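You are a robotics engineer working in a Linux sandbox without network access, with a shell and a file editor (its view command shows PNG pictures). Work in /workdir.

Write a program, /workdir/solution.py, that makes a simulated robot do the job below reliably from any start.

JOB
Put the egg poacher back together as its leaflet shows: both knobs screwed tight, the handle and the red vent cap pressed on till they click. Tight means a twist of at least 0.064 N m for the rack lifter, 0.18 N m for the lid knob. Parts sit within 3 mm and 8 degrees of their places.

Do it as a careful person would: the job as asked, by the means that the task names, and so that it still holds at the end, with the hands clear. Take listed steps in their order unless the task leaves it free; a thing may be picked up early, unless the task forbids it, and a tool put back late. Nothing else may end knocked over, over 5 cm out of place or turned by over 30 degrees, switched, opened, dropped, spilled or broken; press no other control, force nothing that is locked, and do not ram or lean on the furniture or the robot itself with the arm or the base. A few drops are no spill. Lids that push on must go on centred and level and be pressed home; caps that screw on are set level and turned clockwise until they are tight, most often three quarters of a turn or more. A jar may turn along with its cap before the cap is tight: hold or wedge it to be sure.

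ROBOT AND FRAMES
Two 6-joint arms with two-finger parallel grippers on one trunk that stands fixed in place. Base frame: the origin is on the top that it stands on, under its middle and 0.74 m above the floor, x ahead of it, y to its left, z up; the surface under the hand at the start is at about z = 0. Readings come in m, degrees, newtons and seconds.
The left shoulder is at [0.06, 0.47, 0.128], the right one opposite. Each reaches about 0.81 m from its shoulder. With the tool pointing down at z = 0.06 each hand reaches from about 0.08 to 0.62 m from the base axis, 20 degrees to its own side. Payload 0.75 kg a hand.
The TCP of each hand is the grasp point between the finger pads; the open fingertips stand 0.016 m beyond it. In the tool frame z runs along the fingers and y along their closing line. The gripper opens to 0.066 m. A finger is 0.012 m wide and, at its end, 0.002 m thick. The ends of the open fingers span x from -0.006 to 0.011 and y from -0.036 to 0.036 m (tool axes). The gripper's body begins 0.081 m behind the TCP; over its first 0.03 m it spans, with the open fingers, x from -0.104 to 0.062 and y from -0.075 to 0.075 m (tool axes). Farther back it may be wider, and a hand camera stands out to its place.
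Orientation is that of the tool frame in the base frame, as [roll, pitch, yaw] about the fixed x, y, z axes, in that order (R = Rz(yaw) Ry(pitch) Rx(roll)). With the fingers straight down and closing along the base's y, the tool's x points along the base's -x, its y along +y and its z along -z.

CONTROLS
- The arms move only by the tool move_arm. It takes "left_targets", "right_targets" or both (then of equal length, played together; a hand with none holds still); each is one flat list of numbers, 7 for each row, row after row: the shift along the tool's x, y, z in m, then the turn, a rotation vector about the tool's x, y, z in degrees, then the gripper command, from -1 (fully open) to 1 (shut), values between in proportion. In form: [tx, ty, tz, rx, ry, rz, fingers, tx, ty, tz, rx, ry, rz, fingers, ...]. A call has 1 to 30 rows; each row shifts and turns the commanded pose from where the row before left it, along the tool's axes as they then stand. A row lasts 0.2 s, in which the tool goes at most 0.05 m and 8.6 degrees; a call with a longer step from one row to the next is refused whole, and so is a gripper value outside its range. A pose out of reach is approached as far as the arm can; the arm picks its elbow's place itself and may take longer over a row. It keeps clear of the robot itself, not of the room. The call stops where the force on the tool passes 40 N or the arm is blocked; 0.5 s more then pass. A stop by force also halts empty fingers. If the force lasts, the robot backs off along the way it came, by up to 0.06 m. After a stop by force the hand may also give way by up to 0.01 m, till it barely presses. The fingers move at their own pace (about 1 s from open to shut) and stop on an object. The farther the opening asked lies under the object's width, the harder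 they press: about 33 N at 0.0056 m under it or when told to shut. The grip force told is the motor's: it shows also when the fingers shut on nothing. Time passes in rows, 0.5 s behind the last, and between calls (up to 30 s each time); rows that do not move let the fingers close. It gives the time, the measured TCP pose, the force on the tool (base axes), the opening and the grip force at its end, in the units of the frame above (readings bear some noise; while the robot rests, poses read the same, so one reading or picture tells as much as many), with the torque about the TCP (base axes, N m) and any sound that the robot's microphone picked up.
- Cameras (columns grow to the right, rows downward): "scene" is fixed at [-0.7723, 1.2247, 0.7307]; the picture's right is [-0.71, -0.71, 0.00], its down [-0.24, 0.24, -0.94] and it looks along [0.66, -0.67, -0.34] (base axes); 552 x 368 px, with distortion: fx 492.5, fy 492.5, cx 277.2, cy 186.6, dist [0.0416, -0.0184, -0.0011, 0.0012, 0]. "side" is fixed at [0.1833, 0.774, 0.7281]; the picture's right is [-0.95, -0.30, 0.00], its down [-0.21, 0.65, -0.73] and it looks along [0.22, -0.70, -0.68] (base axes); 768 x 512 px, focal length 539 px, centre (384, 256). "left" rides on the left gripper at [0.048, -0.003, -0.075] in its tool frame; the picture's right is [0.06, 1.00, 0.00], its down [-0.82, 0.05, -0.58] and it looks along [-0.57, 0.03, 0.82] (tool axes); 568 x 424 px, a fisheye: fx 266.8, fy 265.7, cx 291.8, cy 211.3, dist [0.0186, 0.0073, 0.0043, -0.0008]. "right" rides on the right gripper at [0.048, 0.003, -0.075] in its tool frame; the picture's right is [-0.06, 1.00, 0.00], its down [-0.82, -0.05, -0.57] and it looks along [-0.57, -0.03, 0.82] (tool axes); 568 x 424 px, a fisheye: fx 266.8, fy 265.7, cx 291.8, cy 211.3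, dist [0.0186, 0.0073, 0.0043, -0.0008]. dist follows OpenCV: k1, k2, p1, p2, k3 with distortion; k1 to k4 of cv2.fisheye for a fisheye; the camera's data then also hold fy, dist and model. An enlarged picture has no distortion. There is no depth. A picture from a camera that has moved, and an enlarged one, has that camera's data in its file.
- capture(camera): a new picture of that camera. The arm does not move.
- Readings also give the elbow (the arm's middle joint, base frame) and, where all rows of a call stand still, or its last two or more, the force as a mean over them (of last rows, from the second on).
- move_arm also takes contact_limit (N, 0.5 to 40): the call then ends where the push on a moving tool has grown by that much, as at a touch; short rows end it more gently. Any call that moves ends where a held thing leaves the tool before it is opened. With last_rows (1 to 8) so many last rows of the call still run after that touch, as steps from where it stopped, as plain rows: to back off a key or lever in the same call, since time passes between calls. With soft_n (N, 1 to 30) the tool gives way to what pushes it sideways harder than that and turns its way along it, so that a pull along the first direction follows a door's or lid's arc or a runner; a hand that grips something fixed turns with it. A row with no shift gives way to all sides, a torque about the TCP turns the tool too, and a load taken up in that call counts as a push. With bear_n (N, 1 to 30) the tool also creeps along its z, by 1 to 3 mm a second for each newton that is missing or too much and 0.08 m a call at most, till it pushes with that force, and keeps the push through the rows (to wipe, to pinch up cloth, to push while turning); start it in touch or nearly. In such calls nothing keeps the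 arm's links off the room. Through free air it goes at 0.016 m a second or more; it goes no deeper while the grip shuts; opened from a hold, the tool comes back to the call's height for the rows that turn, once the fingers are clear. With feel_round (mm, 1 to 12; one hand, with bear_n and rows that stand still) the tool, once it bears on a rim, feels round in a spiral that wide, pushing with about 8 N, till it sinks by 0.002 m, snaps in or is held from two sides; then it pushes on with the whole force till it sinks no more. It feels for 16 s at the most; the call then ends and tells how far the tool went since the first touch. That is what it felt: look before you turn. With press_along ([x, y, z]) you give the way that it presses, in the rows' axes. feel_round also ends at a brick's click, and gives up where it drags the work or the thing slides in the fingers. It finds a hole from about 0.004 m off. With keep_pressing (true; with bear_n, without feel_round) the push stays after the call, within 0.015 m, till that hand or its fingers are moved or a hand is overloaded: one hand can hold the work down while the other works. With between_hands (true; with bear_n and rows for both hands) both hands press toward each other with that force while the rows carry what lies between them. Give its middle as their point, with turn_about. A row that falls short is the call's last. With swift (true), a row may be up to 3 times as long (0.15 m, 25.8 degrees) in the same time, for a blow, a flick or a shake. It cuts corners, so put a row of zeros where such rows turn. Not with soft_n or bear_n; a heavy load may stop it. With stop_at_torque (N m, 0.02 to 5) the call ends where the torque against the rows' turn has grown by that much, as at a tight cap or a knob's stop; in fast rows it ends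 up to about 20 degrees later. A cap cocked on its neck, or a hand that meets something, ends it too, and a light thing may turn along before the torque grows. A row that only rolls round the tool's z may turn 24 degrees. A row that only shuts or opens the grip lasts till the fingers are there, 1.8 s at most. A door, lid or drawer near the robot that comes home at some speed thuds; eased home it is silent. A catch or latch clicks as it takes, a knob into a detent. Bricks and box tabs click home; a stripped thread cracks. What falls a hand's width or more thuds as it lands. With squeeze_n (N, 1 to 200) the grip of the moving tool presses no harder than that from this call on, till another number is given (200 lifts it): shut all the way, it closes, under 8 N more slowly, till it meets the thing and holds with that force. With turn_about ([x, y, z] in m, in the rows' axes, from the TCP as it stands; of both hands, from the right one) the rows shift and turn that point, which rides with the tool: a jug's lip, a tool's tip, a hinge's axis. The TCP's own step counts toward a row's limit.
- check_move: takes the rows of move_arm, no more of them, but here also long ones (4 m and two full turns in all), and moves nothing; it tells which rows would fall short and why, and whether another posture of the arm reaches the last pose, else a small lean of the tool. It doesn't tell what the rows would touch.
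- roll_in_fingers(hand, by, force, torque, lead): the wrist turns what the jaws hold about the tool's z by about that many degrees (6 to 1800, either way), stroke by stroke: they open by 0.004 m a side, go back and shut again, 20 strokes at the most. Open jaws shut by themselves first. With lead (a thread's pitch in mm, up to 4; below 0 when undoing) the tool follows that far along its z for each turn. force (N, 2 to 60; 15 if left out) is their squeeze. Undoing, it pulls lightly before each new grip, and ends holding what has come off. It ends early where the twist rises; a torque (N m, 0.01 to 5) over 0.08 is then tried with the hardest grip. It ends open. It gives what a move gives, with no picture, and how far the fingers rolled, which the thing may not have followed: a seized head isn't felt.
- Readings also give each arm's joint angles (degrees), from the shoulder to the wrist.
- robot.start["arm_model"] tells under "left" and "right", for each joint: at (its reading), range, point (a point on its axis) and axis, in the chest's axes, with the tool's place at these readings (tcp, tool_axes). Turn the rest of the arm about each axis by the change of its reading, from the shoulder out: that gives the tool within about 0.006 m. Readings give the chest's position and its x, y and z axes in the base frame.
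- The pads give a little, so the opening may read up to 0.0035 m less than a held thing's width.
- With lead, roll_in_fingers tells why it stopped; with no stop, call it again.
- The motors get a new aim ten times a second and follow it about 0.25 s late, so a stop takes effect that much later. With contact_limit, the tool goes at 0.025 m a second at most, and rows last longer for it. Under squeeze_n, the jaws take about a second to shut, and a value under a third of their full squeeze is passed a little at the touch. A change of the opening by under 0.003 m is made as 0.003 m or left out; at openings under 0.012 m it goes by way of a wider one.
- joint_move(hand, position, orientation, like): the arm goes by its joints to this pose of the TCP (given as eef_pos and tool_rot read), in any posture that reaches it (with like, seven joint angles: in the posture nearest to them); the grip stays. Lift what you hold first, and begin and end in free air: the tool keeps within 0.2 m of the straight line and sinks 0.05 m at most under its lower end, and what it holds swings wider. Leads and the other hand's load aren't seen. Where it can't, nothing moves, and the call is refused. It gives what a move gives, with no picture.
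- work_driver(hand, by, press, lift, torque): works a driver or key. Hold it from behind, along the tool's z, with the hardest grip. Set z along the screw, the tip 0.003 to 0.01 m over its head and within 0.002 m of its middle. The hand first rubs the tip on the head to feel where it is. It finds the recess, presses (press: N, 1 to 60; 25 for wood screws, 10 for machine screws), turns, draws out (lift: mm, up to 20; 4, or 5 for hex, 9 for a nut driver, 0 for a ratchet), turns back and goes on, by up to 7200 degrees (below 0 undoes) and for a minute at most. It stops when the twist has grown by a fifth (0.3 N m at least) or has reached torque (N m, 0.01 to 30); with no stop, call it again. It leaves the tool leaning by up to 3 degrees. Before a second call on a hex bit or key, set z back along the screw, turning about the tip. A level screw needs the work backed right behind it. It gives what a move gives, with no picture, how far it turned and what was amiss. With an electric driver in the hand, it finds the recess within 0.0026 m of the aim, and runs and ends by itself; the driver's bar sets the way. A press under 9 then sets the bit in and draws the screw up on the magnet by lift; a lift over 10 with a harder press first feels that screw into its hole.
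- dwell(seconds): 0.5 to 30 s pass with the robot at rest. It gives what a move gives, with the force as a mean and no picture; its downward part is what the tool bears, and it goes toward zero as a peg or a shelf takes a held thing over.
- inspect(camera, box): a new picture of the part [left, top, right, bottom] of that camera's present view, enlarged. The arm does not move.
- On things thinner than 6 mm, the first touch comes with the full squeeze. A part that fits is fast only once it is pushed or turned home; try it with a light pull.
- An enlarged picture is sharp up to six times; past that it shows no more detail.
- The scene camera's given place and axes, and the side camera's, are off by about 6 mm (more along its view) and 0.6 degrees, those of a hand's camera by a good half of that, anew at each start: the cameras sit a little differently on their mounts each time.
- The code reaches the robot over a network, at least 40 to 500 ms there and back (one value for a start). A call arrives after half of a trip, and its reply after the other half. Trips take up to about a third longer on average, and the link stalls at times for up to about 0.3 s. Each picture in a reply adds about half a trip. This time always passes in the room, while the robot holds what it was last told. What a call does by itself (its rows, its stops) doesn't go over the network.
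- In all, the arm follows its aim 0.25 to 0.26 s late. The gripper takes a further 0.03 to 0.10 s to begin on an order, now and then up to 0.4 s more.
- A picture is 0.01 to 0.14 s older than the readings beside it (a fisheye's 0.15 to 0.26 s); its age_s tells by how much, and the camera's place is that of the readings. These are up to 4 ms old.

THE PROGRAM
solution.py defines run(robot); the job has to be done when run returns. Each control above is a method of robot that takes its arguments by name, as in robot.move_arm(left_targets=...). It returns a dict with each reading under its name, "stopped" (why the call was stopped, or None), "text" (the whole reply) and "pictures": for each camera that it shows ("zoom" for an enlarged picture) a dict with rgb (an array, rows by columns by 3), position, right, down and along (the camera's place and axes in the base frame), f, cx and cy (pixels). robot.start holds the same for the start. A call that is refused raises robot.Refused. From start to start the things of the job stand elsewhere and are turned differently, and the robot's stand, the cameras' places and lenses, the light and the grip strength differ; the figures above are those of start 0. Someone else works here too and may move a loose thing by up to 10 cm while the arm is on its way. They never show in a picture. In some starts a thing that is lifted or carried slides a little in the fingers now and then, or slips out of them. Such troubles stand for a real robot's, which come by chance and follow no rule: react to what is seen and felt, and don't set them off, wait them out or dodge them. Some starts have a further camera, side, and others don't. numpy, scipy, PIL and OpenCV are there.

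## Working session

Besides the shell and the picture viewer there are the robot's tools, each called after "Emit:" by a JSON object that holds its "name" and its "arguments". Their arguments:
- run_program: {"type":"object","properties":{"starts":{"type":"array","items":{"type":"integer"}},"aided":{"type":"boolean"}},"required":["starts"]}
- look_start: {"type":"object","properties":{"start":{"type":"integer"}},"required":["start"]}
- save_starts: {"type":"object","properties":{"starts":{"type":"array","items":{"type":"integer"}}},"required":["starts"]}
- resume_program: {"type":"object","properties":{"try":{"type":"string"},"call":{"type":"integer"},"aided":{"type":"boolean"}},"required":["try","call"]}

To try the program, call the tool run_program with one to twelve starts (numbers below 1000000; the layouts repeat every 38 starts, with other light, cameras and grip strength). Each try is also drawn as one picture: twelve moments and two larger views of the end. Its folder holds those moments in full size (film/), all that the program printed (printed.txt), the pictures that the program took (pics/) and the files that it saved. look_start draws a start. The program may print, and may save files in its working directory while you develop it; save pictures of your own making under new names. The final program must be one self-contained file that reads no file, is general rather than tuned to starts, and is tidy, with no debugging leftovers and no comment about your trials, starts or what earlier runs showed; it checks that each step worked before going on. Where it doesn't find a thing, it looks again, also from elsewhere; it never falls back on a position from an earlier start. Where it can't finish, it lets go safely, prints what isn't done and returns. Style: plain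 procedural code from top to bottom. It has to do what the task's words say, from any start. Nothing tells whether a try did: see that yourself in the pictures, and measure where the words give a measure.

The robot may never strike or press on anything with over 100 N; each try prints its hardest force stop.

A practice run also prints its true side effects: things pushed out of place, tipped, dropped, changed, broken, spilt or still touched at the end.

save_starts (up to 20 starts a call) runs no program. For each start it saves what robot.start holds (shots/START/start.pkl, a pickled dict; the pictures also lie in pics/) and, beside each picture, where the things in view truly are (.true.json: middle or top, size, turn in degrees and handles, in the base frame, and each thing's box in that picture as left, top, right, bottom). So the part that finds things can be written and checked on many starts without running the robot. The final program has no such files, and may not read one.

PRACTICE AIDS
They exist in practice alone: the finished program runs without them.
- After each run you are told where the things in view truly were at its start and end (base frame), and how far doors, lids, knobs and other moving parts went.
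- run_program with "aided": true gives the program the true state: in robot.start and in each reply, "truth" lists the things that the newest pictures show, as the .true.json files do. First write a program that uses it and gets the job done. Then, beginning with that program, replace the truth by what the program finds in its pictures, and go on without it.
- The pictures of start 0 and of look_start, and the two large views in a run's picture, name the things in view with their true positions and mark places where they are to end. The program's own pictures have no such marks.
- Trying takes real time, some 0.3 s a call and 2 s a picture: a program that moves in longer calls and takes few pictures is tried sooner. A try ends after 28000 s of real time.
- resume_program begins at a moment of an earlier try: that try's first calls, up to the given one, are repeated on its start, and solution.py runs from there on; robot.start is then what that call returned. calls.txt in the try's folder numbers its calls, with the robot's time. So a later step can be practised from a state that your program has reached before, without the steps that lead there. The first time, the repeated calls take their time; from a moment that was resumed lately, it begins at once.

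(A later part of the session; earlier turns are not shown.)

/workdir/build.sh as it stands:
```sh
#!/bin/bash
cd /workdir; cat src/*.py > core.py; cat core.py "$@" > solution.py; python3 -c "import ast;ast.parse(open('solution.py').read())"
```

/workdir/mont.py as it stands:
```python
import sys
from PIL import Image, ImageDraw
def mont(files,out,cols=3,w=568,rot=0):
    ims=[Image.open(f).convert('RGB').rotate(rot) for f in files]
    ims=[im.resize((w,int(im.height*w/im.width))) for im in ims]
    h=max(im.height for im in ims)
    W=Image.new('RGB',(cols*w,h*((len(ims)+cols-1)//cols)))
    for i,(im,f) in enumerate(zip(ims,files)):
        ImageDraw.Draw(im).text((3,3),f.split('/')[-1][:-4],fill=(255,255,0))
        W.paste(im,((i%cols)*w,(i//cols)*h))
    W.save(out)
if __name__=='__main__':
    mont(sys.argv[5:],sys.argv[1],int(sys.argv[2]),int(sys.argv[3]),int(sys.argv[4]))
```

```bash
cd /workdir && cat devlog.py tmp/drops.py brief.sh && (time ./py tmp/mc.py $(seq 0 27)) 2>&1 | tail -40
```

```text
# ---- development only
import pickle, time, sys, os, traceback
np.set_printoptions(suppress=True,linewidth=220,precision=1)
_log=open('log.txt','w')
def log(*a):
    print(f"[{state.reply['time']:.0f}]",*a,file=_log); _log.flush()
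def P(pose): return f"{place_of(pose)/MM} tilt{tilt_onto(pose[:3,2]*np.sign(pose[2,2]))[:2]/DEG} yaw{yaw_of(pose if pose[2,2]>0 else pose@DOWN)/DEG:.1f}{'' if pose[2,2]>0 else 'v'}"
def H(hand):
    r=state.reply; return f"{P(tool(hand))} F{r[hand+'_wrist_force']} T{r[hand+'_torque']} w{r[hand+'_width']} {r.get('stopped') or ''}"
def slim(v):
    d=dict(vars(v)); [d.pop(k,0) for k in ('image','free','heights')]; d['rgb']=cv2.imencode('.png',v.rgb)[1]; return d
_n=[0]
def overlay(view,items):
    im=view.rgb.copy()
    for c in cv2.findContours(view.free.astype(np.uint8),cv2.RETR_LIST,cv2.CHAIN_APPROX_NONE)[0]: cv2.polylines(im,[c],True,(0,120,255),1)
    for shape,T in items:
        uv=to_pixels(view,apply(T,outline(shape,T)[0]))
        for u,v in uv[is_free(view,uv)]: cv2.circle(im,(int(u*16),int(v*16)),10,(255,0,255),-1,cv2.LINE_AA,4)
    return im
def snap(name,view,thing=None):
    items=[(s,inverse(view.camera)@o.pose) for s,o in layers_of(thing)] if thing else []
    _n[0]+=1; cv2.imwrite(f'{_n[0]:03d}_{name}.jpg',overlay(view,items)[...,::-1]); return _n[0]
def frozen(): return pickle.loads(pickle.dumps({k:v for k,v in vars(state).items() if k not in('robot','reply','arm')}))
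def keep(name,thing,views,before,**more):
    pickle.dump(dict(state=before,index=next((i for i,t in enumerate(state.things) if t is thing),None),views=[slim(v) for v in views],arm={h:(a.offsets,a.mount,a.read_mount,a.cast) for h,a in state.arm.items()},truth=_last.get('truth'),**more),open(f'{_n[0]:03d}_{name}.pkl','wb'))
_last={}
def wrap_fn(name):
    def deco(f):
        g=globals()[name]; globals()[name]=lambda *a,**k: f(g,*a,**k)
    return deco
def vs_truth(thing):
    m=apply(thing.pose,[0,0,POINTS[thing.kind][:,2].max()/2]); T=[t for t in _last.get('truth') or [] if t['name'].split()[-1]==thing.kind]
    if not T: return ''
    t=min(T,key=lambda t:norm(np.array(t['centre'])-m)); return f"true{((np.array(t['centre'])-m)/MM).round().astype(int)} t{t['tilt']}"
@wrap_fn('refit')
def _(g,thing,views,**k):
    old=thing.pose; b=frozen(); s=g(thing,views,**k); n=snap('fit_'+thing.kind,views[0],thing); keep('fit_'+thing.kind,thing,views,b,k=k)
    log(f'#{n} refit',thing.kind,f'{s:.2f}',(place_of(thing.pose)-place_of(old))/MM,'->',P(thing.pose)); return s
@wrap_fn('work_out_pose')
def _(g,thing,views):
    old=thing.pose; b=frozen(); t=time.time(); _last['yaw']=None; s=g(thing,views)
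    for v in views: n=snap('exam_'+thing.kind,v,thing)
    keep('exam_'+thing.kind,thing,views,b)
    log(f'#{n} exam',thing.kind,s,f'{state.dbg:.2f}'+_last.pop('sh',''),'key',_last['yaw'],(place_of(thing.pose)-place_of(old))/MM,'->',P(thing.pose),vs_truth(thing)); return s
@wrap_fn('has_its_colour')
def _(g,views,kind,pose): r=g(views,kind,pose); _last['sh']=('' if r else ' COLOUR'); return r
@wrap_fn('find_yaw')
def _(g,*a): s=g(*a); _last['yaw']=round(float(s[0]),2); return s
@wrap_fn('find_all')
def _(g,views):
    keep('survey',None,views,frozen()); g(views)
    for t in state.things: log('found',t.kind,P(t.pose))
@wrap_fn('calibrate_joints')
def _(g,*a):
    r=g(*a); log('calibration',round(r[0],2),{h:(r[1][h][0]/DEG).round(1).tolist() for h in HANDS},P(r[2]),'cast',[round(float(a.cast),2) for a in state.arm.values()]); return r
@wrap_fn('ranked_candidates')
def _(g,kind,views,without=None):
    r=g(kind,views,without)
    if without:
        for v in views[:3]: n=snap('seek_'+kind,v)
        keep('seek_'+kind,without,views,frozen()); log(f'#{n} SEEK',kind,[(round(float(s),2),(place_of(p)/MM).round().tolist()) for s,p in r])
    return r
@wrap_fn('look_at')
def _(g,*a): _last['v']=g(*a); return _last['v']
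@wrap_fn('fit_firmly')
def _(g,*a): r=g(*a); _last['share']=r[1]; return r
@wrap_fn('refit_held')
def _(g,hand):
    old=state.in_hand; thing=state.load; p=apply(inverse(old),state.grasp.on_tool); b=frozen()
    try: g(hand)
    finally:
        n=snap('held_'+thing.kind,_last['v'],thing); keep('held_'+thing.kind,thing,[_last['v']],b)
        log(f'#{n} held',thing.kind,f"{_last['share']:.2f}",(apply(state.in_hand,p)-apply(old,p))/MM,rotation_vector(state.in_hand@inverse(old))/DEG,'w',opening(hand),vs_truth(thing))
@wrap_fn('pick')
def _(g,thing,way):
    log('PICK',thing.kind,way.hand,f'cost {way.cost:.1f} w{way.grasp.width}',P(way.start@way.grasp.pose),'=>',P(way.goal@way.grasp.pose)); g(thing,way)
@wrap_fn('sink_to')
def _(g,hand,goal,**k):
    _last['F']=[]; _last['goal']=goal; r=g(hand,goal,**k); log('  sink',r,correction(hand,goal)[0]/MM,' '.join(_last.pop('F'))); return r
@wrap_fn('nudge')
def _(g,hand,*a,**k):
    r=g(hand,*a,**k)
    if 'F' in _last: _last['F'].append(f"{-correction(hand,_last['goal'])[0][2]/MM:.0f}:{state.reply[hand+'_wrist_force'][2]:.0f}")
    return r
@wrap_fn('stroke')
def _(g,thing,*a):
    z=tool('right')[:3,3]/MM; r=g(thing,*a); log('  stroke',r,'from',z,round(wrist_roll('right')/DEG),H('right')); return r
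@wrap_fn('free_the_hand')
def _(g):
    log('TROUBLE',sys.exc_info()[1],H(state.working))
    try: snap('trouble',look(state.working))
    except Trouble as t: log('   and',t)
    g()
@wrap_fn('drag_pan')
def _(g,goal): log('DRAG',(place_of(goal)-place_of(the('pan').pose))/MM); g(goal)
@wrap_fn('make_way')
def _(g,thing,*a): log('MAKE WAY',thing.kind,len(a)); g(thing,*a)
class Counted:
    def __init__(s,r,n=0): s.r=r; s.n=n; s.start=r.start; s.Refused=r.Refused
    def __getattr__(s,k):
        def f(**a):
            out=getattr(s.r,k)(**a); s.n+=1
            if k in('capture','inspect'): _last['truth']=out.get('truth')
            else:
                extra=[l for l in out.get('text','').split('\n') if l and not l.startswith(('left_','right_','chest','time','stops so far','right joints','left joints'))]
                if extra: print('   call',s.n,{x:y for x,y in a.items() if 'targets' not in x and x!='press_along'},'|',' / '.join(extra).replace('; the commanded pose is now the measured one',''),file=_log)
            return out
        return f
def checkpoint(name):
    state.reply=state.robot.move_arm(right_targets=[0,0,0,0,0,0,state.arm['right'].grip])
    d={k:v for k,v in vars(state).items() if k not in('robot','reply')}; d['n']=state.robot.n
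    pickle.dump(d,open(f'cp_{name}.pkl','wb')); log('CHECKPOINT',name,'call',state.robot.n)
def restore(robot,f):
    d=pickle.load(open('/workdir/runs/'+f,'rb')); state.robot=Counted(robot,d.pop('n')); vars(state).update(d); state.reply=robot.start
_run=run
_begin=begin
RESUME=LAST=None
def run(robot):
    global begin
    steps=list(STEPS)
    def wrapped(k,f):
        def step():
            t=time.time(); log('=== STEP',k,steps[k][0]); f(); checkpoint(k+1); log(f'    real {time.time()-t:.0f}s')
        return step
    STEPS[:]=[(n,wrapped(k,f)) for k,(n,f) in enumerate(steps)]
    if LAST: STEPS[:]=STEPS[:LAST]
    if RESUME:
        STEPS[:]=STEPS[RESUME[1]:RESUME[2]]; begin=lambda r: restore(r,f'{RESUME[0]}/cp_{RESUME[1]}.pkl'); 
    else: begin=lambda r: _begin(Counted(r))
    try: _run(robot)
    except Exception: print(traceback.format_exc(),file=_log); _log.flush(); raise

def restore_kept(robot,cp,f,grips={}):
    restore(robot,cp); vars(state).update(pickle.load(open('/workdir/runs/'+f,'rb'))['state'])
    for h,g in grips.items(): state.arm[h].grip=g

# development only: open the fingers once on the way, for the kinds in DROP
DROP=dict(rack=1,handle=1,cup=4,lifter=1,lid=1,cap=1,guard=1,knob=1)
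_rng=None; _dropped=[]
@wrap_fn('offer')
def _(g,hand,base,seat):
    global _rng
    thing=state.load
    if _rng is None: _rng=np.random.default_rng(int(abs(state.robot.start['left_eef_pos'][0])*1e5))
    if DROP.get(thing.kind) and not among(thing,_dropped):
        _dropped.append(thing); DROP[thing.kind]-=1
        a=tool(hand); b=shift(0,0,FITS[thing.kind].entry+0.03)@levelled(base.pose)@seat@inverse(state.in_hand)
        t=min(_rng.uniform(0,1.35),1); p=polar(hand,a)+t*(polar(hand,b)-polar(hand,a)); p[2]=max(p[2],a[2,3]-SHOULDER[hand][2]+0.05)
        travel(hand,from_polar(hand,p)); log('DROP',thing.kind,f't={t:.2f}',P(tool(hand)@state.in_hand))
        state.load=None; set_fingers(hand,state.grasp.width+0.008); state.load=thing; set_fingers(hand,0)
    g(hand,base,seat)
@wrap_fn('persist')
def _(g,what,*a):
    try: g(what,*a)
    except Trouble as t:
        log('GAVE UP',t)
        if a[0] is fit_part:
            th=a[1]; th.base=the(FITS[th.kind].base); th.pose=th.base.pose@a[2][0]
            if th.kind in('rack','lid','lifter','knob'): raise
        else: raise
FAR=0.6
#!/bin/bash
# brief.sh RUN from to [pattern]
grep -E "${4:-DROP|TROUBLE|exam|SEEK|MAKE|PICK|GAVE|Error}" runs/$1/log.txt | grep -v "exam pan" | awk -v a=$2 -v b=$3 '{t=substr($1,2)+0} t>=a && t<=b' | sed -E -e 's/ F\[.*//' -e 's/ key / k/' -e 's/\[[^]]*\] -> //' -e 's/([0-9])\.[0-9]?([] ,v]|$)/\1\2/g' -e 's/ => .*//' | tr -s ' ' | cut -c1-170
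0 0 ok 2s []
1 1 ok 2s []
2 2 ok 2s []
3 3 ok 2s []
4 4 ok 2s []
5 5 ok 2s []
6 6 ok 2s ['aside handle 0']
7 7 ok 2s []
8 8 ok 2s []
9 9 ok 2s ['aside knob 0', 'aside lifter 105']
10 10 ok 2s []
11 11 ok 2s ['aside knob 0']
12 12 ok 2s []
13 13 ok 2s []
14 14 ok 2s ['aside knob 0']
15 15 ok 2s []
16 16 ok 2s []
17 17 ok 2s []
18 18 ok 2s []
19 19 ok 2s []
20 20 ok 2s ['aside knob 0']
21 21 ok 2s []
22 22 ok 2s []
23 23 ok 2s []
24 24 ok 2s []
25 25 ok 2s ['aside knob 0']
26 26 ok 2s []
27 27 ok 2s []

real	0m51.121s
user	0m50.564s
sys	0m0.132s
```

```bash
cd /workdir && ./build.sh devlog.py
```

```text
(no output)
```

Emit:
{"name": "run_program", "arguments": {"starts": [3,8,13,9,16,19], "aided": true}}

```text
start 3: the program ran to its end; ended at 212 s after 133 calls; force stops 0; side effects: none; picture: runs/035_start3/film.png
truly, at the start (base frame, m): poacher pan middle [0.405, -0.001, 0.041], turned -90.0 degrees; poacher rack middle [0.274, -0.328, 0.022], turned -91.0 degrees; poaching cup middle [0.259, 0.372, 0.034], turned -178.0 degrees; poaching cup middle [0.235, 0.213, 0.034], turned -125.0 degrees; poaching cup middle [0.122, 0.016, 0.022], turned -123.0 degrees; poaching cup middle [0.235, 0.009, 0.034], turned -100.0 degrees; poacher lid middle [0.41, 0.25, 0.032], turned -90.0 degrees; finger guard middle [0.106, -0.081, 0.004], turned 176.0 degrees; rack lifter middle [0.439, -0.192, 0.024], turned -114.0 degrees; lid knob middle [0.423, -0.301, 0.027], turned 85.0 degrees; vent cap middle [0.325, 0.464, 0.008], turned 29.0 degrees; poacher handle middle [0.477, -0.342, 0.021], turned 89.0 degrees; poacher board middle [0.35, 0.015, 0.006], turned -90.0 degrees; grease filter leaflet middle [0.644, -0.205, 0.133], turned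 -90.0 degrees; egg poacher leaflet middle [0.644, 0.235, 0.133], turned -90.0 degrees
truly, at the end (base frame, m): poacher pan middle [0.405, -0.001, 0.041], turned -90.0 degrees; poacher rack middle [0.274, -0.328, 0.022], turned -91.0 degrees; poaching cup middle [0.259, 0.372, 0.034], turned -178.0 degrees; poaching cup middle [0.235, 0.213, 0.034], turned -125.0 degrees; poaching cup middle [0.122, 0.016, 0.022], turned -123.0 degrees; poaching cup middle [0.235, 0.009, 0.034], turned -100.0 degrees; poacher lid middle [0.41, 0.25, 0.032], turned -90.0 degrees; finger guard middle [0.106, -0.081, 0.004], turned 176.0 degrees; rack lifter middle [0.439, -0.192, 0.024], turned -114.0 degrees; lid knob middle [0.423, -0.301, 0.027], turned 85.0 degrees; vent cap middle [0.325, 0.464, 0.008], turned 29.0 degrees; poacher handle middle [0.477, -0.342, 0.021], turned 89.0 degrees; egg poacher leaflet middle [0.644, 0.235, 0.133], turned -90.0 degrees; grease filter leaflet middle [0.644, -0.205, 0.133], turned -90.0 degrees; poacher board middle [0.35, 0.015, 0.006], turned -90.0 degrees
fitting the rack: the right arm was stopped: stopped in row 8 (right hand): the arm was blocked (upper arm on something outside); the commanded pose is now the measured one
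fitting the rack: the right arm was stopped: stopped in row 9 (right hand): the arm was blocked; the commanded pose is now the measured one
fitting the rack: the right arm was stopped: stopped in row 9 (right hand): the arm was blocked (upper arm on something outside); the commanded pose is now the measured one
fitting the rack: the right arm was stopped: stopped in row 9 (right hand): the arm was blocked (upper arm on something outside); the commanded pose is now the measured one
fitting the rack: the right arm was stopped: stopped in row 9 (right hand): the arm was blocked; the commanded pose is now the measured one
Stopped: fitting the rack could not be done. Not done: the rack, the handle, the cups, the rack lifter, the lid, the vent cap, the finger guard, the lid knob.

start 8: the program ran to its end; ended at 1401 s after 1070 calls; force stops 0; side effects: none; picture: runs/035_start8/film.png
truly, at the start (base frame, m): poacher pan middle [0.405, -0.001, 0.041], turned -90.0 degrees; poacher rack middle [0.273, -0.283, 0.022], turned -115.0 degrees; poaching cup middle [0.143, 0.342, 0.022], turned -123.0 degrees; poaching cup middle [0.235, 0.213, 0.034], turned -125.0 degrees; poaching cup middle [0.235, 0.111, 0.034], turned -65.0 degrees; poaching cup middle [0.119, 0.088, 0.022], turned 37.0 degrees; poacher lid middle [0.41, 0.25, 0.032], turned -90.0 degrees; finger guard middle [0.093, -0.025, 0.004], turned -98.0 degrees; rack lifter middle [0.444, -0.325, 0.024], turned 1.0 degrees; lid knob middle [0.49, -0.13, 0.027], turned -90.0 degrees; vent cap middle [0.27, 0.386, 0.02], turned -165.0 degrees; poacher handle middle [0.48, -0.26, 0.021], turned -90.0 degrees; poacher board middle [0.35, 0.015, 0.006], turned -90.0 degrees; grease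 filter leaflet middle [0.644, -0.205, 0.133], turned -90.0 degrees; egg poacher leaflet middle [0.641, 0.249, 0.133], turned -90.0 degrees
truly, at the end (base frame, m): poacher pan middle [0.377, -0.038, 0.041], turned -90.0 degrees; poacher rack middle [0.379, -0.021, 0.05], turned -90.0 degrees; poaching cup middle [0.343, 0.016, 0.047], turned 48.0 degrees; poaching cup middle [0.416, 0.015, 0.047], turned -49.0 degrees; poaching cup middle [0.342, -0.057, 0.047], turned 134.0 degrees; poaching cup middle [0.415, -0.056, 0.047], turned -134.0 degrees; poacher lid middle [0.375, -0.021, 0.084], turned -90.0 degrees; finger guard middle [0.375, -0.021, 0.09], turned -179.0 degrees; rack lifter middle [0.379, -0.021, 0.061], turned 46.0 degrees; lid knob middle [0.375, -0.021, 0.108], turned -140.0 degrees; vent cap middle [0.421, -0.021, 0.096], turned 78.0 degrees; poacher handle middle [0.375, -0.201, 0.057], turned -91.0 degrees; egg poacher leaflet middle [0.641, 0.249, 0.133], turned -90.0 degrees; grease filter leaflet middle [0.644, -0.205, 0.133], turned -90.0 degrees; poacher board middle [0.35, 0.015, 0.006], turned -90.0 degrees
fitting the lid: the lid slipped out of the fingers
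The egg poacher is put together.

start 13: the program ran to its end; ended at 248 s after 145 calls; force stops 0; side effects: none; picture: runs/035_start13/film.png
truly, at the start (base frame, m): poacher pan middle [0.409, 0.028, 0.041], turned -90.0 degrees; poacher rack middle [0.272, -0.319, 0.022], turned -47.0 degrees; poaching cup middle [0.212, 0.351, 0.034], turned 127.0 degrees; poaching cup middle [0.239, 0.242, 0.034], turned -125.0 degrees; poaching cup middle [0.112, 0.164, 0.022], turned 133.0 degrees; poaching cup middle [0.128, 0.006, 0.022], turned 95.0 degrees; poacher lid middle [0.414, 0.279, 0.032], turned -90.0 degrees; finger guard middle [0.209, -0.051, 0.016], turned -90.0 degrees; rack lifter middle [0.443, -0.326, 0.024], turned -27.0 degrees; lid knob middle [0.494, -0.101, 0.027], turned -90.0 degrees; vent cap middle [0.297, 0.405, 0.02], turned 35.0 degrees; poacher handle middle [0.484, -0.232, 0.021], turned -90.0 degrees; poacher board middle [0.354, 0.044, 0.006], turned -90.0 degrees; grease filter leaflet middle [0.644, -0.205, 0.133], turned -90.0 degrees; egg poacher leaflet middle [0.644, 0.235, 0.133], turned -90.0 degrees
truly, at the end (base frame, m): poacher pan middle [0.409, 0.028, 0.041], turned -90.0 degrees; poacher rack middle [0.272, -0.319, 0.022], turned -47.0 degrees; poaching cup middle [0.212, 0.351, 0.034], turned 127.0 degrees; poaching cup middle [0.239, 0.242, 0.034], turned -125.0 degrees; poaching cup middle [0.112, 0.164, 0.022], turned 133.0 degrees; poaching cup middle [0.128, 0.006, 0.022], turned 95.0 degrees; poacher lid middle [0.414, 0.279, 0.032], turned -90.0 degrees; finger guard middle [0.209, -0.051, 0.016], turned -90.0 degrees; rack lifter middle [0.443, -0.326, 0.024], turned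 -27.0 degrees; lid knob middle [0.494, -0.101, 0.027], turned -90.0 degrees; vent cap middle [0.297, 0.405, 0.02], turned 35.0 degrees; poacher handle middle [0.484, -0.232, 0.021], turned -90.0 degrees; egg poacher leaflet middle [0.644, 0.235, 0.133], turned -90.0 degrees; grease filter leaflet middle [0.644, -0.205, 0.133], turned -90.0 degrees; poacher board middle [0.354, 0.044, 0.006], turned -90.0 degrees
fitting the rack: the right arm was stopped: stopped in row 6 (right hand): the arm was blocked (upper arm on something outside); the commanded pose is now the measured one
fitting the rack: the right arm was stopped: stopped in row 7 (right hand): the arm was blocked; the commanded pose is now the measured one
fitting the rack: the right arm was stopped: stopped in row 7 (right hand): the arm was blocked; the commanded pose is now the measured one
fitting the rack: the right arm was stopped: stopped in row 6 (right hand): the arm was blocked (upper arm on something outside); the commanded pose is now the measured one
fitting the rack: the right arm was stopped: stopped in row 7 (right hand): the arm was blocked (upper arm on something outside); the commanded pose is now the measured one
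Stopped: fitting the rack could not be done. Not done: the rack, the handle, the cups, the rack lifter, the lid, the vent cap, the finger guard, the lid knob.

start 9: the program ran to its end; ended at 1464 s after 1122 calls; force stops 2, the hardest at 42 N; side effects: none; picture: runs/035_start9/film.png
truly, at the start (base frame, m): poacher pan middle [0.405, -0.051, 0.041], turned -90.0 degrees; poacher rack middle [0.275, -0.3, 0.022], turned -90.0 degrees; poaching cup middle [0.207, 0.311, 0.034], turned -25.0 degrees; poaching cup middle [0.235, 0.163, 0.034], turned -125.0 degrees; poaching cup middle [0.129, -0.006, 0.022], turned -78.0 degrees; poaching cup middle [0.235, -0.041, 0.034], turned -100.0 degrees; poacher lid middle [0.41, 0.2, 0.032], turned -90.0 degrees; finger guard middle [0.205, -0.13, 0.016], turned -90.0 degrees; rack lifter middle [0.11, -0.179, 0.012], turned 179.0 degrees; lid knob middle [0.424, -0.27, 0.027], turned 125.0 degrees; vent cap middle [0.287, 0.356, 0.02], turned -125.0 degrees; poacher handle middle [0.48, -0.311, 0.021], turned -90.0 degrees; poacher board middle [0.35, -0.035, 0.006], turned -90.0 degrees; egg poacher leaflet middle [0.644, 0.185, 0.133], turned -90.0 degrees; grease filter leaflet middle [0.644, -0.255, 0.133], turned -90.0 degrees
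truly, at the end (base frame, m): poacher pan middle [0.402, -0.055, 0.041], turned -88.0 degrees; poacher rack middle [0.403, -0.039, 0.05], turned -90.0 degrees; poaching cup middle [0.367, -0.003, 0.047], turned 45.0 degrees; poaching cup middle [0.438, -0.004, 0.047], turned -44.0 degrees; poaching cup middle [0.367, -0.077, 0.047], turned 135.0 degrees; poaching cup middle [0.44, -0.076, 0.047], turned -134.0 degrees; poacher lid middle [0.402, -0.037, 0.084], turned -91.0 degrees; finger guard middle [0.402, -0.038, 0.09], turned -95.0 degrees; rack lifter middle [0.403, -0.039, 0.061], turned 1.0 degrees; lid knob middle [0.402, -0.037, 0.108], turned 121.0 degrees; vent cap middle [0.448, -0.038, 0.096], turned -93.0 degrees; poacher handle middle [0.405, -0.217, 0.058], turned -90.0 degrees; grease filter leaflet middle [0.644, -0.255, 0.133], turned -90.0 degrees; egg poacher leaflet middle [0.644, 0.185, 0.133], turned -90.0 degrees; poacher board middle [0.35, -0.035, 0.006], turned -90.0 degrees
fitting the lid: the lid is no longer where it was
The egg poacher is put together.

start 16: the program ran to its end; ended at 1548 s after 1107 calls; force stops 0; side effects: none; picture: runs/035_start16/film.png
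truly, at the start (base frame, m): poacher pan middle [0.405, -0.001, 0.041], turned -90.0 degrees; poacher rack middle [0.275, -0.25, 0.022], turned -90.0 degrees; poaching cup middle [0.213, 0.396, 0.034], turned -60.0 degrees; poaching cup middle [0.235, 0.213, 0.034], turned -125.0 degrees; poaching cup middle [0.235, 0.111, 0.034], turned -65.0 degrees; poaching cup middle [0.119, 0.045, 0.022], turned 78.0 degrees; poacher lid middle [0.41, 0.25, 0.032], turned -90.0 degrees; finger guard middle [0.098, -0.048, 0.004], turned -154.0 degrees; rack lifter middle [0.411, -0.319, 0.024], turned -49.0 degrees; lid knob middle [0.427, -0.251, 0.027], turned -156.0 degrees; vent cap middle [0.294, 0.435, 0.02], turned -64.0 degrees; poacher handle middle [0.48, -0.26, 0.021], turned -90.0 degrees; poacher board middle [0.35, 0.015, 0.006], turned -90.0 degrees; egg poacher leaflet middle [0.644, 0.235, 0.133], turned -90.0 degrees; grease filter leaflet middle [0.644, -0.205, 0.133], turned -90.0 degrees
truly, at the end (base frame, m): poacher pan middle [0.377, -0.041, 0.041], turned -92.0 degrees; poacher rack middle [0.379, -0.026, 0.05], turned -91.0 degrees; poaching cup middle [0.34, -0.061, 0.047], turned 137.0 degrees; poaching cup middle [0.343, 0.012, 0.047], turned 44.0 degrees; poaching cup middle [0.414, -0.063, 0.047], turned -137.0 degrees; poaching cup middle [0.416, 0.011, 0.047], turned -48.0 degrees; poacher lid middle [0.378, -0.023, 0.084], turned -92.0 degrees; finger guard middle [0.378, -0.023, 0.09], turned 129.0 degrees; rack lifter middle [0.379, -0.026, 0.061], turned -20.0 degrees; lid knob middle [0.378, -0.023, 0.108], turned -150.0 degrees; vent cap middle [0.424, -0.024, 0.096], turned -37.0 degrees; poacher handle middle [0.371, -0.204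, 0.057], turned -92.0 degrees; grease filter leaflet middle [0.644, -0.205, 0.133], turned -90.0 degrees; egg poacher leaflet middle [0.644, 0.235, 0.133], turned -90.0 degrees
The egg poacher is put together.

start 19: the program ran to its end; ended at 1963 s after 1310 calls; force stops 6, the hardest at 42 N; side effects: none; picture: runs/035_start19/film.png
truly, at the start (base frame, m): poacher pan middle [0.409, -0.012, 0.041], turned -90.0 degrees; poacher rack middle [0.279, -0.261, 0.022], turned -90.0 degrees; poaching cup middle [0.179, 0.308, 0.034], turned -155.0 degrees; poaching cup middle [0.239, 0.202, 0.034], turned -125.0 degrees; poaching cup middle [0.239, 0.1, 0.034], turned -65.0 degrees; poaching cup middle [0.239, -0.002, 0.034], turned -100.0 degrees; poacher lid middle [0.414, 0.239, 0.032], turned -90.0 degrees; finger guard middle [0.103, 0.093, 0.004], turned -160.0 degrees; rack lifter middle [0.242, -0.123, 0.024], turned -78.0 degrees; lid knob middle [0.426, -0.241, 0.027], turned 96.0 degrees; vent cap middle [0.312, 0.439, 0.02], turned 46.0 degrees; poacher handle middle [0.484, -0.271, 0.021], turned -90.0 degrees; poacher board middle [0.354, 0.004, 0.006], turned -90.0 degrees; grease filter leaflet middle [0.644, -0.205, 0.133], turned -90.0 degrees; egg poacher leaflet middle [0.644, 0.235, 0.133], turned -90.0 degrees
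truly, at the end (base frame, m): poacher pan middle [0.371, -0.03, 0.041], turned -74.0 degrees; poacher rack middle [0.366, -0.012, 0.05], turned -75.0 degrees; poaching cup middle [0.322, 0.012, 0.047], turned 58.0 degrees; poaching cup middle [0.392, 0.033, 0.047], turned -30.0 degrees; poaching cup middle [0.34, -0.058, 0.047], turned 145.0 degrees; poaching cup middle [0.409, -0.037, 0.047], turned -123.0 degrees; poacher lid middle [0.367, -0.013, 0.084], turned -75.0 degrees; finger guard middle [0.366, -0.014, 0.09], turned 156.0 degrees; rack lifter middle [0.366, -0.012, 0.061], turned -93.0 degrees; lid knob middle [0.367, -0.013, 0.108], turned 106.0 degrees; vent cap middle [0.411, -0.001, 0.096], turned -47.0 degrees; poacher handle middle [0.415, -0.186, 0.057], turned -74.0 degrees; egg poacher leaflet middle [0.644, 0.235, 0.133], turned -90.0 degrees; grease filter leaflet middle [0.644, -0.205, 0.133], turned -90.0 degrees
fitting the handle: the handle did not click
fitting the handle: the handle did not click
fitting the handle: the handle did not click
fitting the cup: the cup is no longer where it was
The egg poacher is put together.
```

```bash
cd /workdir && for s in 3 13; do echo "== $s"; grep -v "^\[.*found" runs/035_start$s/log.txt | cut -c1-260 | head -24; done; tail -30 runs/035_start3/calls.txt | cut -c1-250 | head -14
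```

```text
== 3
[0] === STEP 0 finding the parts
[68] calibration 0.89 {'right': [-1.1, -0.1, -0.4, 2.5, 1.9, 1.3], 'left': [-0.8, 0.2, -0.5, 1.6, 0.1, -2.5]} [349.6  15.3   0. ] tilt[0. 0.] yaw-0.4 cast [1.08, 1.03]
[95] CHECKPOINT 1 call 44
[95]     real 105s
[95] === STEP 1 the rack
[104] #2 exam pan True 0.91 key 0.74 [0.  0.7 0.6] -> [404.3  15.2  13.3] tilt[ 0.  -0.2] yaw-90.4 true[  1 -16  -1] t0
   call 56 {} | the right upper arm leant on something, up to 27 N / stopped in row 8 (right hand): the arm was blocked (upper arm on something outside)
[113] TROUBLE the right arm was stopped: stopped in row 8 (right hand): the arm was blocked (upper arm on something outside); the commanded pose is now the measured one [ 220.  -377.   142.5] tilt[0.2 0.9] yaw15.4v F[5.0, 3.7, 0.8] T[0.09, -0.07, -0.06] w0.065
   call 60 {} | the right upper arm leant on something, up to 28 N
   call 61 {} | the right upper arm leant on something, up to 42 N / hardest press of base, trunk or arm so far: 42 N / stopped in row 2 (right hand): the arm was blocked (upper arm on something outside)
   call 62 {} | the right upper arm leant on something, up to 9 N / hardest press of base, trunk or arm so far: 42 N
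   call 63 {} | hardest press of base, trunk or arm so far: 42 N
   call 64 {'seconds': 0.5} | hardest press of base, trunk or arm so far: 42 N
   call 66 {} | hardest press of base, trunk or arm so far: 42 N
   call 67 {'seconds': 0.5} | hardest press of base, trunk or arm so far: 42 N
[126] #5 exam pan True 0.90 key 0.8 [-0.   0.2 -0.1] -> [404.3  15.4  13.2] tilt[ 0.  -0.2] yaw-90.4 true[  1 -16  -1] t0
   call 69 {} | hardest press of base, trunk or arm so far: 42 N
   call 70 {} | hardest press of base, trunk or arm so far: 42 N
   call 71 {'seconds': 0.5} | hardest press of base, trunk or arm so far: 42 N
   call 73 {} | the right upper arm leant on something, up to 10 N / hardest press of base, trunk or arm so far: 42 N / stopped in row 9 (right hand): the arm was blocked
[135] TROUBLE the right arm was stopped: stopped in row 9 (right hand): the arm was blocked; the commanded pose is now the measured one [ 221.  -373.2  142.9] tilt[-0.1  1. ] yaw14.7v F[3.8, 3.6, -0.2] T[0.18, -0.14, -0.04] w0.0659 stopped in row 9 (right hand
   call 74 {'seconds': 0.5} | hardest press of base, trunk or arm so far: 42 N
   call 76 {} | hardest press of base, trunk or arm so far: 42 N
   call 77 {} | the right upper arm leant on something, up to 33 N / hardest press of base, trunk or arm so far: 42 N
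== 13
[0] === STEP 0 finding the parts
[76] calibration 0.81 {'right': [0.4, 0.4, -0.8, -0.4, -0.2, 3.6], 'left': [2.8, -0.2, -0.5, -6.1, 1.3, 0.0]} [354.  44.   0.] tilt[0. 0.] yaw0.3 cast [1.06, 1.01]
[102] CHECKPOINT 1 call 44
[102]     real 107s
[102] === STEP 1 the rack
[112] #2 exam pan True 0.87 key 0.8 [ 0.3  2.3 -0.2] -> [409.7  45.4  12.9] tilt[0.  0.1] yaw-89.7 true[ -1 -17  -1] t0
   call 56 {} | the right upper arm leant on something, up to 36 N / hardest press of base, trunk or arm so far: 35 N / stopped in row 6 (right hand): the arm was blocked (upper arm on something outside)
[122] TROUBLE the right arm was stopped: stopped in row 6 (right hand): the arm was blocked (upper arm on something outside); the commanded pose is now the measured one [ 217.9 -403.   146.1] tilt[ 0.9 -0.3] yaw30.8v F[0.3, 0.9, -1.2] T[0.04, -0.37, 0.0] w0.06
   call 57 {'seconds': 0.5} | hardest press of base, trunk or arm so far: 35 N
   call 59 {} | hardest press of base, trunk or arm so far: 35 N
   call 60 {} | hardest press of base, trunk or arm so far: 35 N
   call 61 {} | hardest press of base, trunk or arm so far: 35 N
   call 62 {} | hardest press of base, trunk or arm so far: 35 N
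   call 63 {} | hardest press of base, trunk or arm so far: 35 N
   call 64 {} | hardest press of base, trunk or arm so far: 35 N
   call 65 {} | hardest press of base, trunk or arm so far: 35 N
   call 66 {'seconds': 0.5} | hardest press of base, trunk or arm so far: 35 N
   call 68 {} | hardest press of base, trunk or arm so far: 35 N
   call 69 {'seconds': 0.5} | hardest press of base, trunk or arm so far: 35 N
[140] #5 exam pan True 0.93 key 0.37 [ 1.2 -1.7  0.8] -> [410.8  43.6  13.7] tilt[0.1 0.2] yaw-89.6 true[ -2 -16  -2] t0
   call 71 {} | hardest press of base, trunk or arm so far: 35 N
   call 72 {} | hardest press of base, trunk or arm so far: 35 N
   call 73 {} | hardest press of base, trunk or arm so far: 35 N
   call 74 {} | hardest press of base, trunk or arm so far: 35 N
104 172.9 s move_arm
105 177.1 s move_arm
106 178.2 s dwell
107 178.3 s inspect
108 180.7 s move_arm
109 181.8 s dwell
110 181.9 s capture
111 183.1 s move_arm
112 184.5 s move_arm
113 185.5 s move_arm
114 186.5 s move_arm
115 187.4 s move_arm
116 189.4 s move_arm
117 190.5 s dwell
```

```bash
cd /workdir && awk '/=== STEP 2/,/=== STEP 3/' runs/035_start19/log.txt | sed -E 's/ \/ hardest press[^/]*//; s/\| hardest press[^/]*//' | cut -c1-230 | tr -s ' ' | head -90
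```

```text
[201] === STEP 2 the handle
[212] #13 exam pan True 0.93 key 0.82 [-0.1 -0.8 0. ] -> [411.6 3.4 13.1] tilt[0. 0.1] yaw-89.8 true[ -3 -15 -1] t0
[225] #15 exam knob True 0.93 key None [-0.9 0.7 1.6] -> [ 429.9 -241.3 12.9] tilt[0. 0.] yaw0.7 true[-4 0 -1] t0
[225] MAKE WAY knob 0
[225] PICK knob right cost 0.0 w0.037 [ 432.9 -239.6 43.9] tilt[0. 0.] yaw30.7v => [ 413.4 -344.1 43. ] tilt[0. 0.] yaw15.0v
[235] #16 refit knob 0.85 [-0. 0.3 -0. ] -> [ 429.9 -241. 12.8] tilt[ 0. -0.] yaw30.7
[248] sink True [ 0.2 -0.6 -0.6] 32:5 21:5 10:4 4:4 2:6 1:4
[253] #17 held knob 0.90 [-0.1 0.2 0.3] [-0.1 0.3 -0.1] w 0.0364 true[-5 1 0] t0
[261] #18 held knob 1.00 [0. 0. 0.] [ 0. 0. -0.] w 0.0364 true[-5 0 -1] t0
[267] sink True [ 0.2 -0.4 -0.2] 13:5 6:4 2:3 0:5
[274] DRAG [-24.9 -33.5 0. ]
[280] #19 refit pan 0.72 [ 0.3 -0.1 -0.4] -> [411.9 3.3 12.7] tilt[0. 0.1] yaw-90.0
[291] sink True [ 1.1 -0.6 -0.6] 33:3 24:4 14:5 9:5 4:6 1:4
[315] #21 exam pan True 0.95 key 0.87 [-6.8 1.7 0.5] -> [381.4 -28.7 13.1] tilt[0. 0.1] yaw-86.2 true[ -2 -15 -1] t0
[329] #23 exam handle True 0.88 key 0.96 [-0.4 1.4 0.1] -> [ 489.1 -272. 11.3] tilt[0. 0.] yaw-89.9 true[-5 1 1] t0
[329] PICK handle right cost 0.7 w0.024 [ 489. -211.5 31.3] tilt[0. 0.] yaw90.1v => [ 389.3 -146.4 69.1] tilt[0. 0.1] yaw93.8v
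[339] #24 refit handle 0.96 [-1.4 1.7 -0. ] -> [ 487.8 -270.3 11.3] tilt[-0.1 -0. ] yaw-89.7
[350] sink True [2.2 0.5 1.1] 37:5 26:5 13:4 8:5 3:5 -1:2
[358] #25 held handle 0.94 [ 0.3 0. -1.2] [-0.1 0.3 0.1] w 0.0231 true[-4 -1 -1] t0
[366] #26 held handle 0.89 [0. 0. 0.] [-0. -0. -0.] w 0.0231 true[-5 1 -2] t1
[368] #27 refit pan 0.72 [ 0.1 0.4 -0.3] -> [381.5 -28.2 12.8] tilt[0.1 0. ] yaw-86.2
[378] sink True [-0.4 0.8 -0.7] 8:4 5:3 3:4 1:4
[379] #28 held handle 0.91 [ 0.1 0. -0.3] [-0.1 -0.2 -0. ] w 0.0231 true[-4 0 -2] t1
[391] sink True [-0.8 0.1 -0.2] 7:3 6:9 6:11 0:4
 call 260 {'bear_n': 27.333333333333332} | stopped in row 5 (right hand): the force on the tool passed its limit at 40 N (the readings are from after the stop)
 call 264 {} | stopped in row 1 (right hand): the force on the tool passed its limit at 40 N (the readings are from after the stop)
[415] TROUBLE the handle did not click [ 396. -140.1 66.5] tilt[ 1.4 -1.5] yaw95.2v F[-1.6, -1.7, -0.3] T[0.31, 0.04, -0.01] w0.0231 
[432] sink True [ 0.5 0.4 -0.9] 24:5 11:3 6:4 2:3 1:7
[449] #31 exam pan True 0.93 key 0.62 [-2. 3. 0.3] -> [379.5 -25.2 13.1] tilt[-0. -0.] yaw-83.2 true[ -1 -15 -1] t0
[464] #33 exam handle True 0.92 key 0.96 [ 0. -1. -0.3] -> [ 259.3 -256.9 12.7] tilt[-0. 0.] yaw-134.8 true[-4 1 0] t0
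[464] PICK handle right cost 0.5 w0.024 [ 302. -214. 32.6] tilt[-0. 0.] yaw45.2v => [ 393.5 -142.3 69.2] tilt[-0. -0.] yaw96.8v
[470] #34 refit handle 0.86 [ 0.1 0.5 -0.4] -> [ 259.5 -256.4 12.3] tilt[-0.1 0.1] yaw-134.7
[481] sink True [0.3 1.2 0.4] 41:5 29:5 18:5 8:5 4:5 3:5 -0:5
[489] #35 held handle 0.92 [ 1. 0.1 -0.9] [-0.2 0.6 0.1] w 0.0234 true[-4 1 -1] t0
[496] #36 held handle 0.84 [0. 0. 0.] [-0. -0. -0.] w 0.0234 true[-4 1 -1] t1
[498] #37 refit pan 0.72 [ 0.2 0.5 -0.4] -> [379.6 -24.7 12.7] tilt[ 0. -0.1] yaw-83.2
[508] sink True [ 0.2 0.1 -0.1] 10:4 5:4 3:4 0:4
[509] #38 held handle 0.93 [0. 0. 0.] [-0. -0. -0.] w 0.0234 true[-5 0 -1] t1
[520] sink False [-1.4 -1.9 -7.3] 9:5 7:8 7:16
 call 345 {'bear_n': 10, 'feel_round': 3} | the right tool went since the first touch: [-0.0004, 0.0002, -0.0003]
 call 351 {'bear_n': 25.555555555555557} | stopped in row 4 (right hand): the force on the tool passed its limit at 42 N (the readings are from after the stop)
 call 353 {'bear_n': 27.333333333333332} | stopped in row 5 (right hand): the force on the tool passed its limit at 40 N (the readings are from after the stop)
[564] TROUBLE the handle did not click [ 401.1 -135.3 65.7] tilt[-0.1 0. ] yaw98.9v F[-8.0, -6.4, 1.5] T[0.3, -0.76, 0.07] w0.0234 
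[581] sink True [ 0.6 -0.9 -0.6] 16:5 8:4 3:5 1:5 1:13
[599] #41 exam pan True 0.93 key 0.62 [-2.7 4.2 0.6] -> [376.9 -20.5 13.3] tilt[-0. -0.] yaw-79.8 true[ -1 -15 -1] t0
[614] #43 exam handle True 0.92 key 0.96 [ 1.2 -1.5 -0.7] -> [ 259.2 -258.1 12.8] tilt[-0. 0.] yaw-134.2 true[-4 1 -1] t0
[614] PICK handle right cost 0.5 w0.024 [ 301.4 -214.7 32.7] tilt[-0. 0.] yaw45.8v => [ 397.8 -136.6 69.3] tilt[-0. -0.] yaw100.2v
[621] #44 refit handle 0.85 [ 0. 0.8 -0.7] -> [ 259.2 -257.4 12.1] tilt[-0.1 0.1] yaw-134.1
[634] sink True [0.1 0.2 1.3] 41:6 29:5 17:6 8:5 4:6 3:4 1:6 -1:5
[640] #45 held handle 0.93 [-0.4 0.1 -1.8] [-0.2 0.4 -0.1] w 0.0234 true[-4 1 -1] t0
[648] #46 held handle 0.86 [0. 0. 0.] [-0. -0. 0.] w 0.0234 true[-4 1 -2] t1
[650] #47 refit pan 0.77 [-0.4 0.2 -0.1] -> [376.5 -20.3 13.2] tilt[-0.1 -0. ] yaw-79.7
[658] sink True [0. 0.3 0.3] 10:3 5:4 1:2 -0:4
[659] #48 held handle 0.93 [0. 0. 0.] [-0. -0. 0.] w 0.0234 true[-5 0 -1] t1
[668] sink False [-0.1 -2.4 -6.7] 7:3 7:14
 call 439 {'bear_n': 10, 'feel_round': 3} | the right tool went since the first touch: [0.0001, -0.0003, -0.0104] / stopped in row 2 (right hand): it sank and bears again, or is held from two sides
 call 447 {'bear_n': 27.333333333333332} | stopped in row 5 (right hand): the force on the tool passed its limit at 40 N (the readings are from after the stop)
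 call 450 {'bear_n': 30.0} | stopped in row 5 (right hand): the force on the tool passed its limit at 40 N (the readings are from after the stop)
[697] TROUBLE the handle did not click [ 406.4 -129.8 65.8] tilt[ 1.1 -1.5] yaw103.0v F[-1.0, -0.3, -0.4] T[0.13, -0.13, 0.04] w0.0234 
[714] sink True [ 0.5 -0.4 -0.3] 17:4 8:4 4:4 2:5 0:6
[732] #51 exam pan True 0.94 key 0.56 [-4. 3.1 -0. ] -> [372.5 -17.2 13.1] tilt[-0. -0.] yaw-74.5 true[ 2 -15 -1] t0
[746] #53 exam handle True 0.90 key 0.96 [ 0.4 -1.2 -0.1] -> [ 259.7 -256.4 12.6] tilt[-0. 0.] yaw-134.1 true[-5 1 0] t0
[746] PICK handle right cost 0.7 w0.024 [ 301.8 -212.9 32.5] tilt[-0. 0.] yaw45.9v => [ 404.1 -130.9 69.2] tilt[-0. -0.] yaw105.5v
[754] #54 refit handle 0.96 [ 0.2 0.7 -0.3] -> [ 259.9 -255.7 12.3] tilt[-0. 0.2] yaw-134.1
[767] sink True [0.6 0.2 1. ] 42:6 29:5 18:6 8:4 3:4 1:5 -1:4
[773] #55 held handle 0.96 [ 0.2 0.1 -1.6] [-0.3 0.4 -0.6] w 0.0234 true[-4 1 -1] t0
[781] #56 held handle 0.86 [0. 0. 0.] [0. 0. 0.] w 0.0234 true[-4 1 -2] t1
[783] #57 refit pan 0.69 [ 0.3 0.7 -0.4] -> [372.8 -16.5 12.8] tilt[ 0. -0.1] yaw-74.4
[792] sink True [-0.7 0.5 -0.6] 11:4 5:5 2:3 1:5
[793] #58 held handle 0.92 [-0.1 0. -0.1] [ 0.1 -0.1 0. ] w 0.0234 true[-4 0 -2] t1
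[803] sink True [0.2 0.1 0. ] 8:4 4:2 1:1 -0:4
 call 531 {'bear_n': 22} | heard: snap
[826] #60 exam rack True 0.81 key 0.79 [-0.1 -0.3 -0.3] -> [372.1 -16.7 40.6] tilt[ 0. -0.] yaw16.4 true[-4 1 0] t0
[828] CHECKPOINT 3 call 547
[828] real 375s
[828] === STEP 3 the cups
```

```bash
cd /workdir && sed -n '238,270p' runs/035_start19/calls.txt | tr '\n' ';'; echo; ls runs/035_start19 | sed -n '40,62p' | tr '\n' ' '; echo; ls tmp/*.py | tr '\n' ' '; grep -l restore_kept tmp/*.py; for r in runs/03[35]_* runs/028_*; do echo -n "$r: "; awk '/=== STEP 2/,/=== STEP 3/' $r/log.txt | grep -E "heard|passed its|TROUBLE|feel_round" | sed -E "s/.*bear_n': ([0-9]+).*heard: (.*)/\1:\2/; s/.*passed its.*/LIM/; s/.*TROUBLE.*/TR/; s/.*feel_round.*/feel/" | cut -c1-12 | tr '\n' ' '; echo; done
```

```text
238 375.5 s move_arm;239 376.7 s move_arm;240 378.0 s move_arm;241 379.3 s dwell;242 379.7 s inspect;243 381.0 s move_arm;244 382.0 s move_arm;245 383.1 s move_arm;246 384.2 s move_arm;247 385.2 s move_arm;248 386.3 s move_arm;249 387.5 s move_arm;250 388.8 s move_arm;251 390.0 s move_arm;252 391.3 s move_arm;253 394.1 s move_arm;254 396.0 s move_arm;255 397.8 s move_arm;256 399.7 s move_arm;257 401.6 s move_arm;258 403.5 s move_arm;259 405.3 s move_arm;260 407.3 s move_arm;261 409.2 s move_arm;262 411.1 s move_arm;263 412.9 s move_arm;264 413.9 s move_arm;265 414.9 s move_arm;266 416.3 s dwell;267 416.6 s capture;268 418.3 s move_arm;269 419.6 s move_arm;270 420.7 s move_arm;
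023_exam_handle.jpg 023_exam_handle.pkl 024_fit_handle.jpg 024_fit_handle.pkl 025_held_handle.jpg 025_held_handle.pkl 026_held_handle.jpg 026_held_handle.pkl 027_fit_pan.jpg 027_fit_pan.pkl 028_held_handle.jpg 028_held_handle.pkl 029_trouble.jpg 030_exam_pan.jpg 031_exam_pan.jpg 031_exam_pan.pkl 032_exam_handle.jpg 033_exam_handle.jpg 033_exam_handle.pkl 034_fit_handle.jpg 034_fit_handle.pkl 035_held_handle.jpg 035_held_handle.pkl 
tmp/c1.py tmp/c2.py tmp/c3.py tmp/c4.py tmp/c5.py tmp/c6.py tmp/c7.py tmp/c8.py tmp/cal.py tmp/cal2.py tmp/cal3.py tmp/capsize.py tmp/col.py tmp/cupyaw.py tmp/d1.py tmp/d_close.py tmp/d_survey.py tmp/drops.py tmp/e1.py tmp/e2.py tmp/e20.py tmp/e21.py tmp/e22.py tmp/e3.py tmp/e4.py tmp/e5.py tmp/e6.py tmp/e7.py tmp/e8.py tmp/e9.py tmp/exam.py tmp/fing.py tmp/held.py tmp/k.py tmp/mc.py tmp/mc2.py tmp/p1.py tmp/slide.py tmp/sol_028.py tmp/t.py tmp/t1.py tmp/t2.py tmp/t3.py tmp/t4.py tmp/t5.py tmp/tab.py tmp/v1.py tmp/wall.py tmp/yaws.py tmp/e21.py
tmp/e22.py
runs/033_start1: 22:snap 
runs/033_start10: TR feel 22:snap 
runs/033_start11: feel 22:snap 
runs/033_start12: feel 22:snap    call 216  
runs/033_start13: 22:snap / ha 
runs/033_start3: 22:snap 
runs/033_start4: 22:snap 
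runs/033_start5: 22:snap 
runs/033_start7: feel 22:snap 
runs/033_start8: 22:snap 
runs/035_start13: 
runs/035_start16: feel 22:snap 
runs/035_start19: LIM LIM TR feel LIM LIM TR feel LIM LIM TR 22:snap 
runs/035_start3: 
runs/035_start8: feel 22:snap 
runs/035_start9: feel LIM LIM    call 263  
runs/028_start0: 26:snap 
runs/028_start14: TR TR feel 26:snap 
runs/028_start18: 26:snap 
runs/028_start21: 26:snap 
runs/028_start22: 26:snap 
runs/028_start6: feel 26:snap 
```

```bash
cd /workdir && cat tmp/e22.py; awk '/=== STEP 2/,/=== STEP 3/' runs/035_start9/log.txt | sed -E 's/ \/ hardest press[^/]*//; s/\| hardest press[^/]*//' | cut -c1-200 | tr -s ' ' | tail -14; python3 mont.py tmp/a.png 3 500 0 runs/035_start19/027_fit_pan.jpg runs/035_start19/028_held_handle.jpg runs/035_start19/029_trouble.jpg
```

```text
def run(robot):
    restore_kept(robot,'026_start0/cp_7.pkl','026_start0/106_held_guard.pkl',{'right':1}); state.robot.n=876
    for a in state.arm.values(): a.cast=getattr(a,'cast',1.05)
    try: note(state.reply)
    except Trouble as t: log(t); free_the_hand()
    for name,step in STEPS[7:]: step()
    checkpoint(9)
    travel(state.working, survey_pose(state.working, *SURVEY[-1]))
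[310] #25 held handle 0.99 [ 0.9 0.1 -1.2] [-0.1 0. -0.9] w 0.0233 true[-1 1 -3] t0
[317] #26 held handle 0.94 [0. 0. 0.] [-0. 0. -0.] w 0.0233 true[-1 1 -2] t1
[319] #27 refit pan 0.83 [0.1 0.4 0.2] -> [399.2 -42. 14. ] tilt[-0. -0.2] yaw-89.0
[326] sink True [-0.6 0.4 0.3] 10:5 2:4 2:4 -0:5
[327] #28 held handle 0.97 [0. 0. 0.] [-0. 0. -0.] w 0.0233 true[-2 1 -3] t1
[335] sink False [-1.5 -1.9 -7.5] 8:8 8:15
 call 254 {'bear_n': 10, 'feel_round': 3} | the right tool went since the first touch: [-0.0003, 0.0005, -0.0004]
 call 260 {'bear_n': 25.555555555555557} | stopped in row 4 (right hand): the force on the tool passed its limit at 42 N (the readings are from after the stop)
 call 262 {'bear_n': 27.333333333333332} | heard: snap / stopped in row 5 (right hand): the force on the tool passed its limit at 40 N (the readings are from after the stop)
 call 263 {} | heard: pop
[385] #30 exam rack True 0.73 key 0.89 [2.9 5.2 0. ] -> [402.8 -39.2 42.2] tilt[-0. -0.1] yaw93.1 true[-2 0 -2] t0
[386] CHECKPOINT 3 call 277
[386] real 120s
[386] === STEP 3 the cups
```

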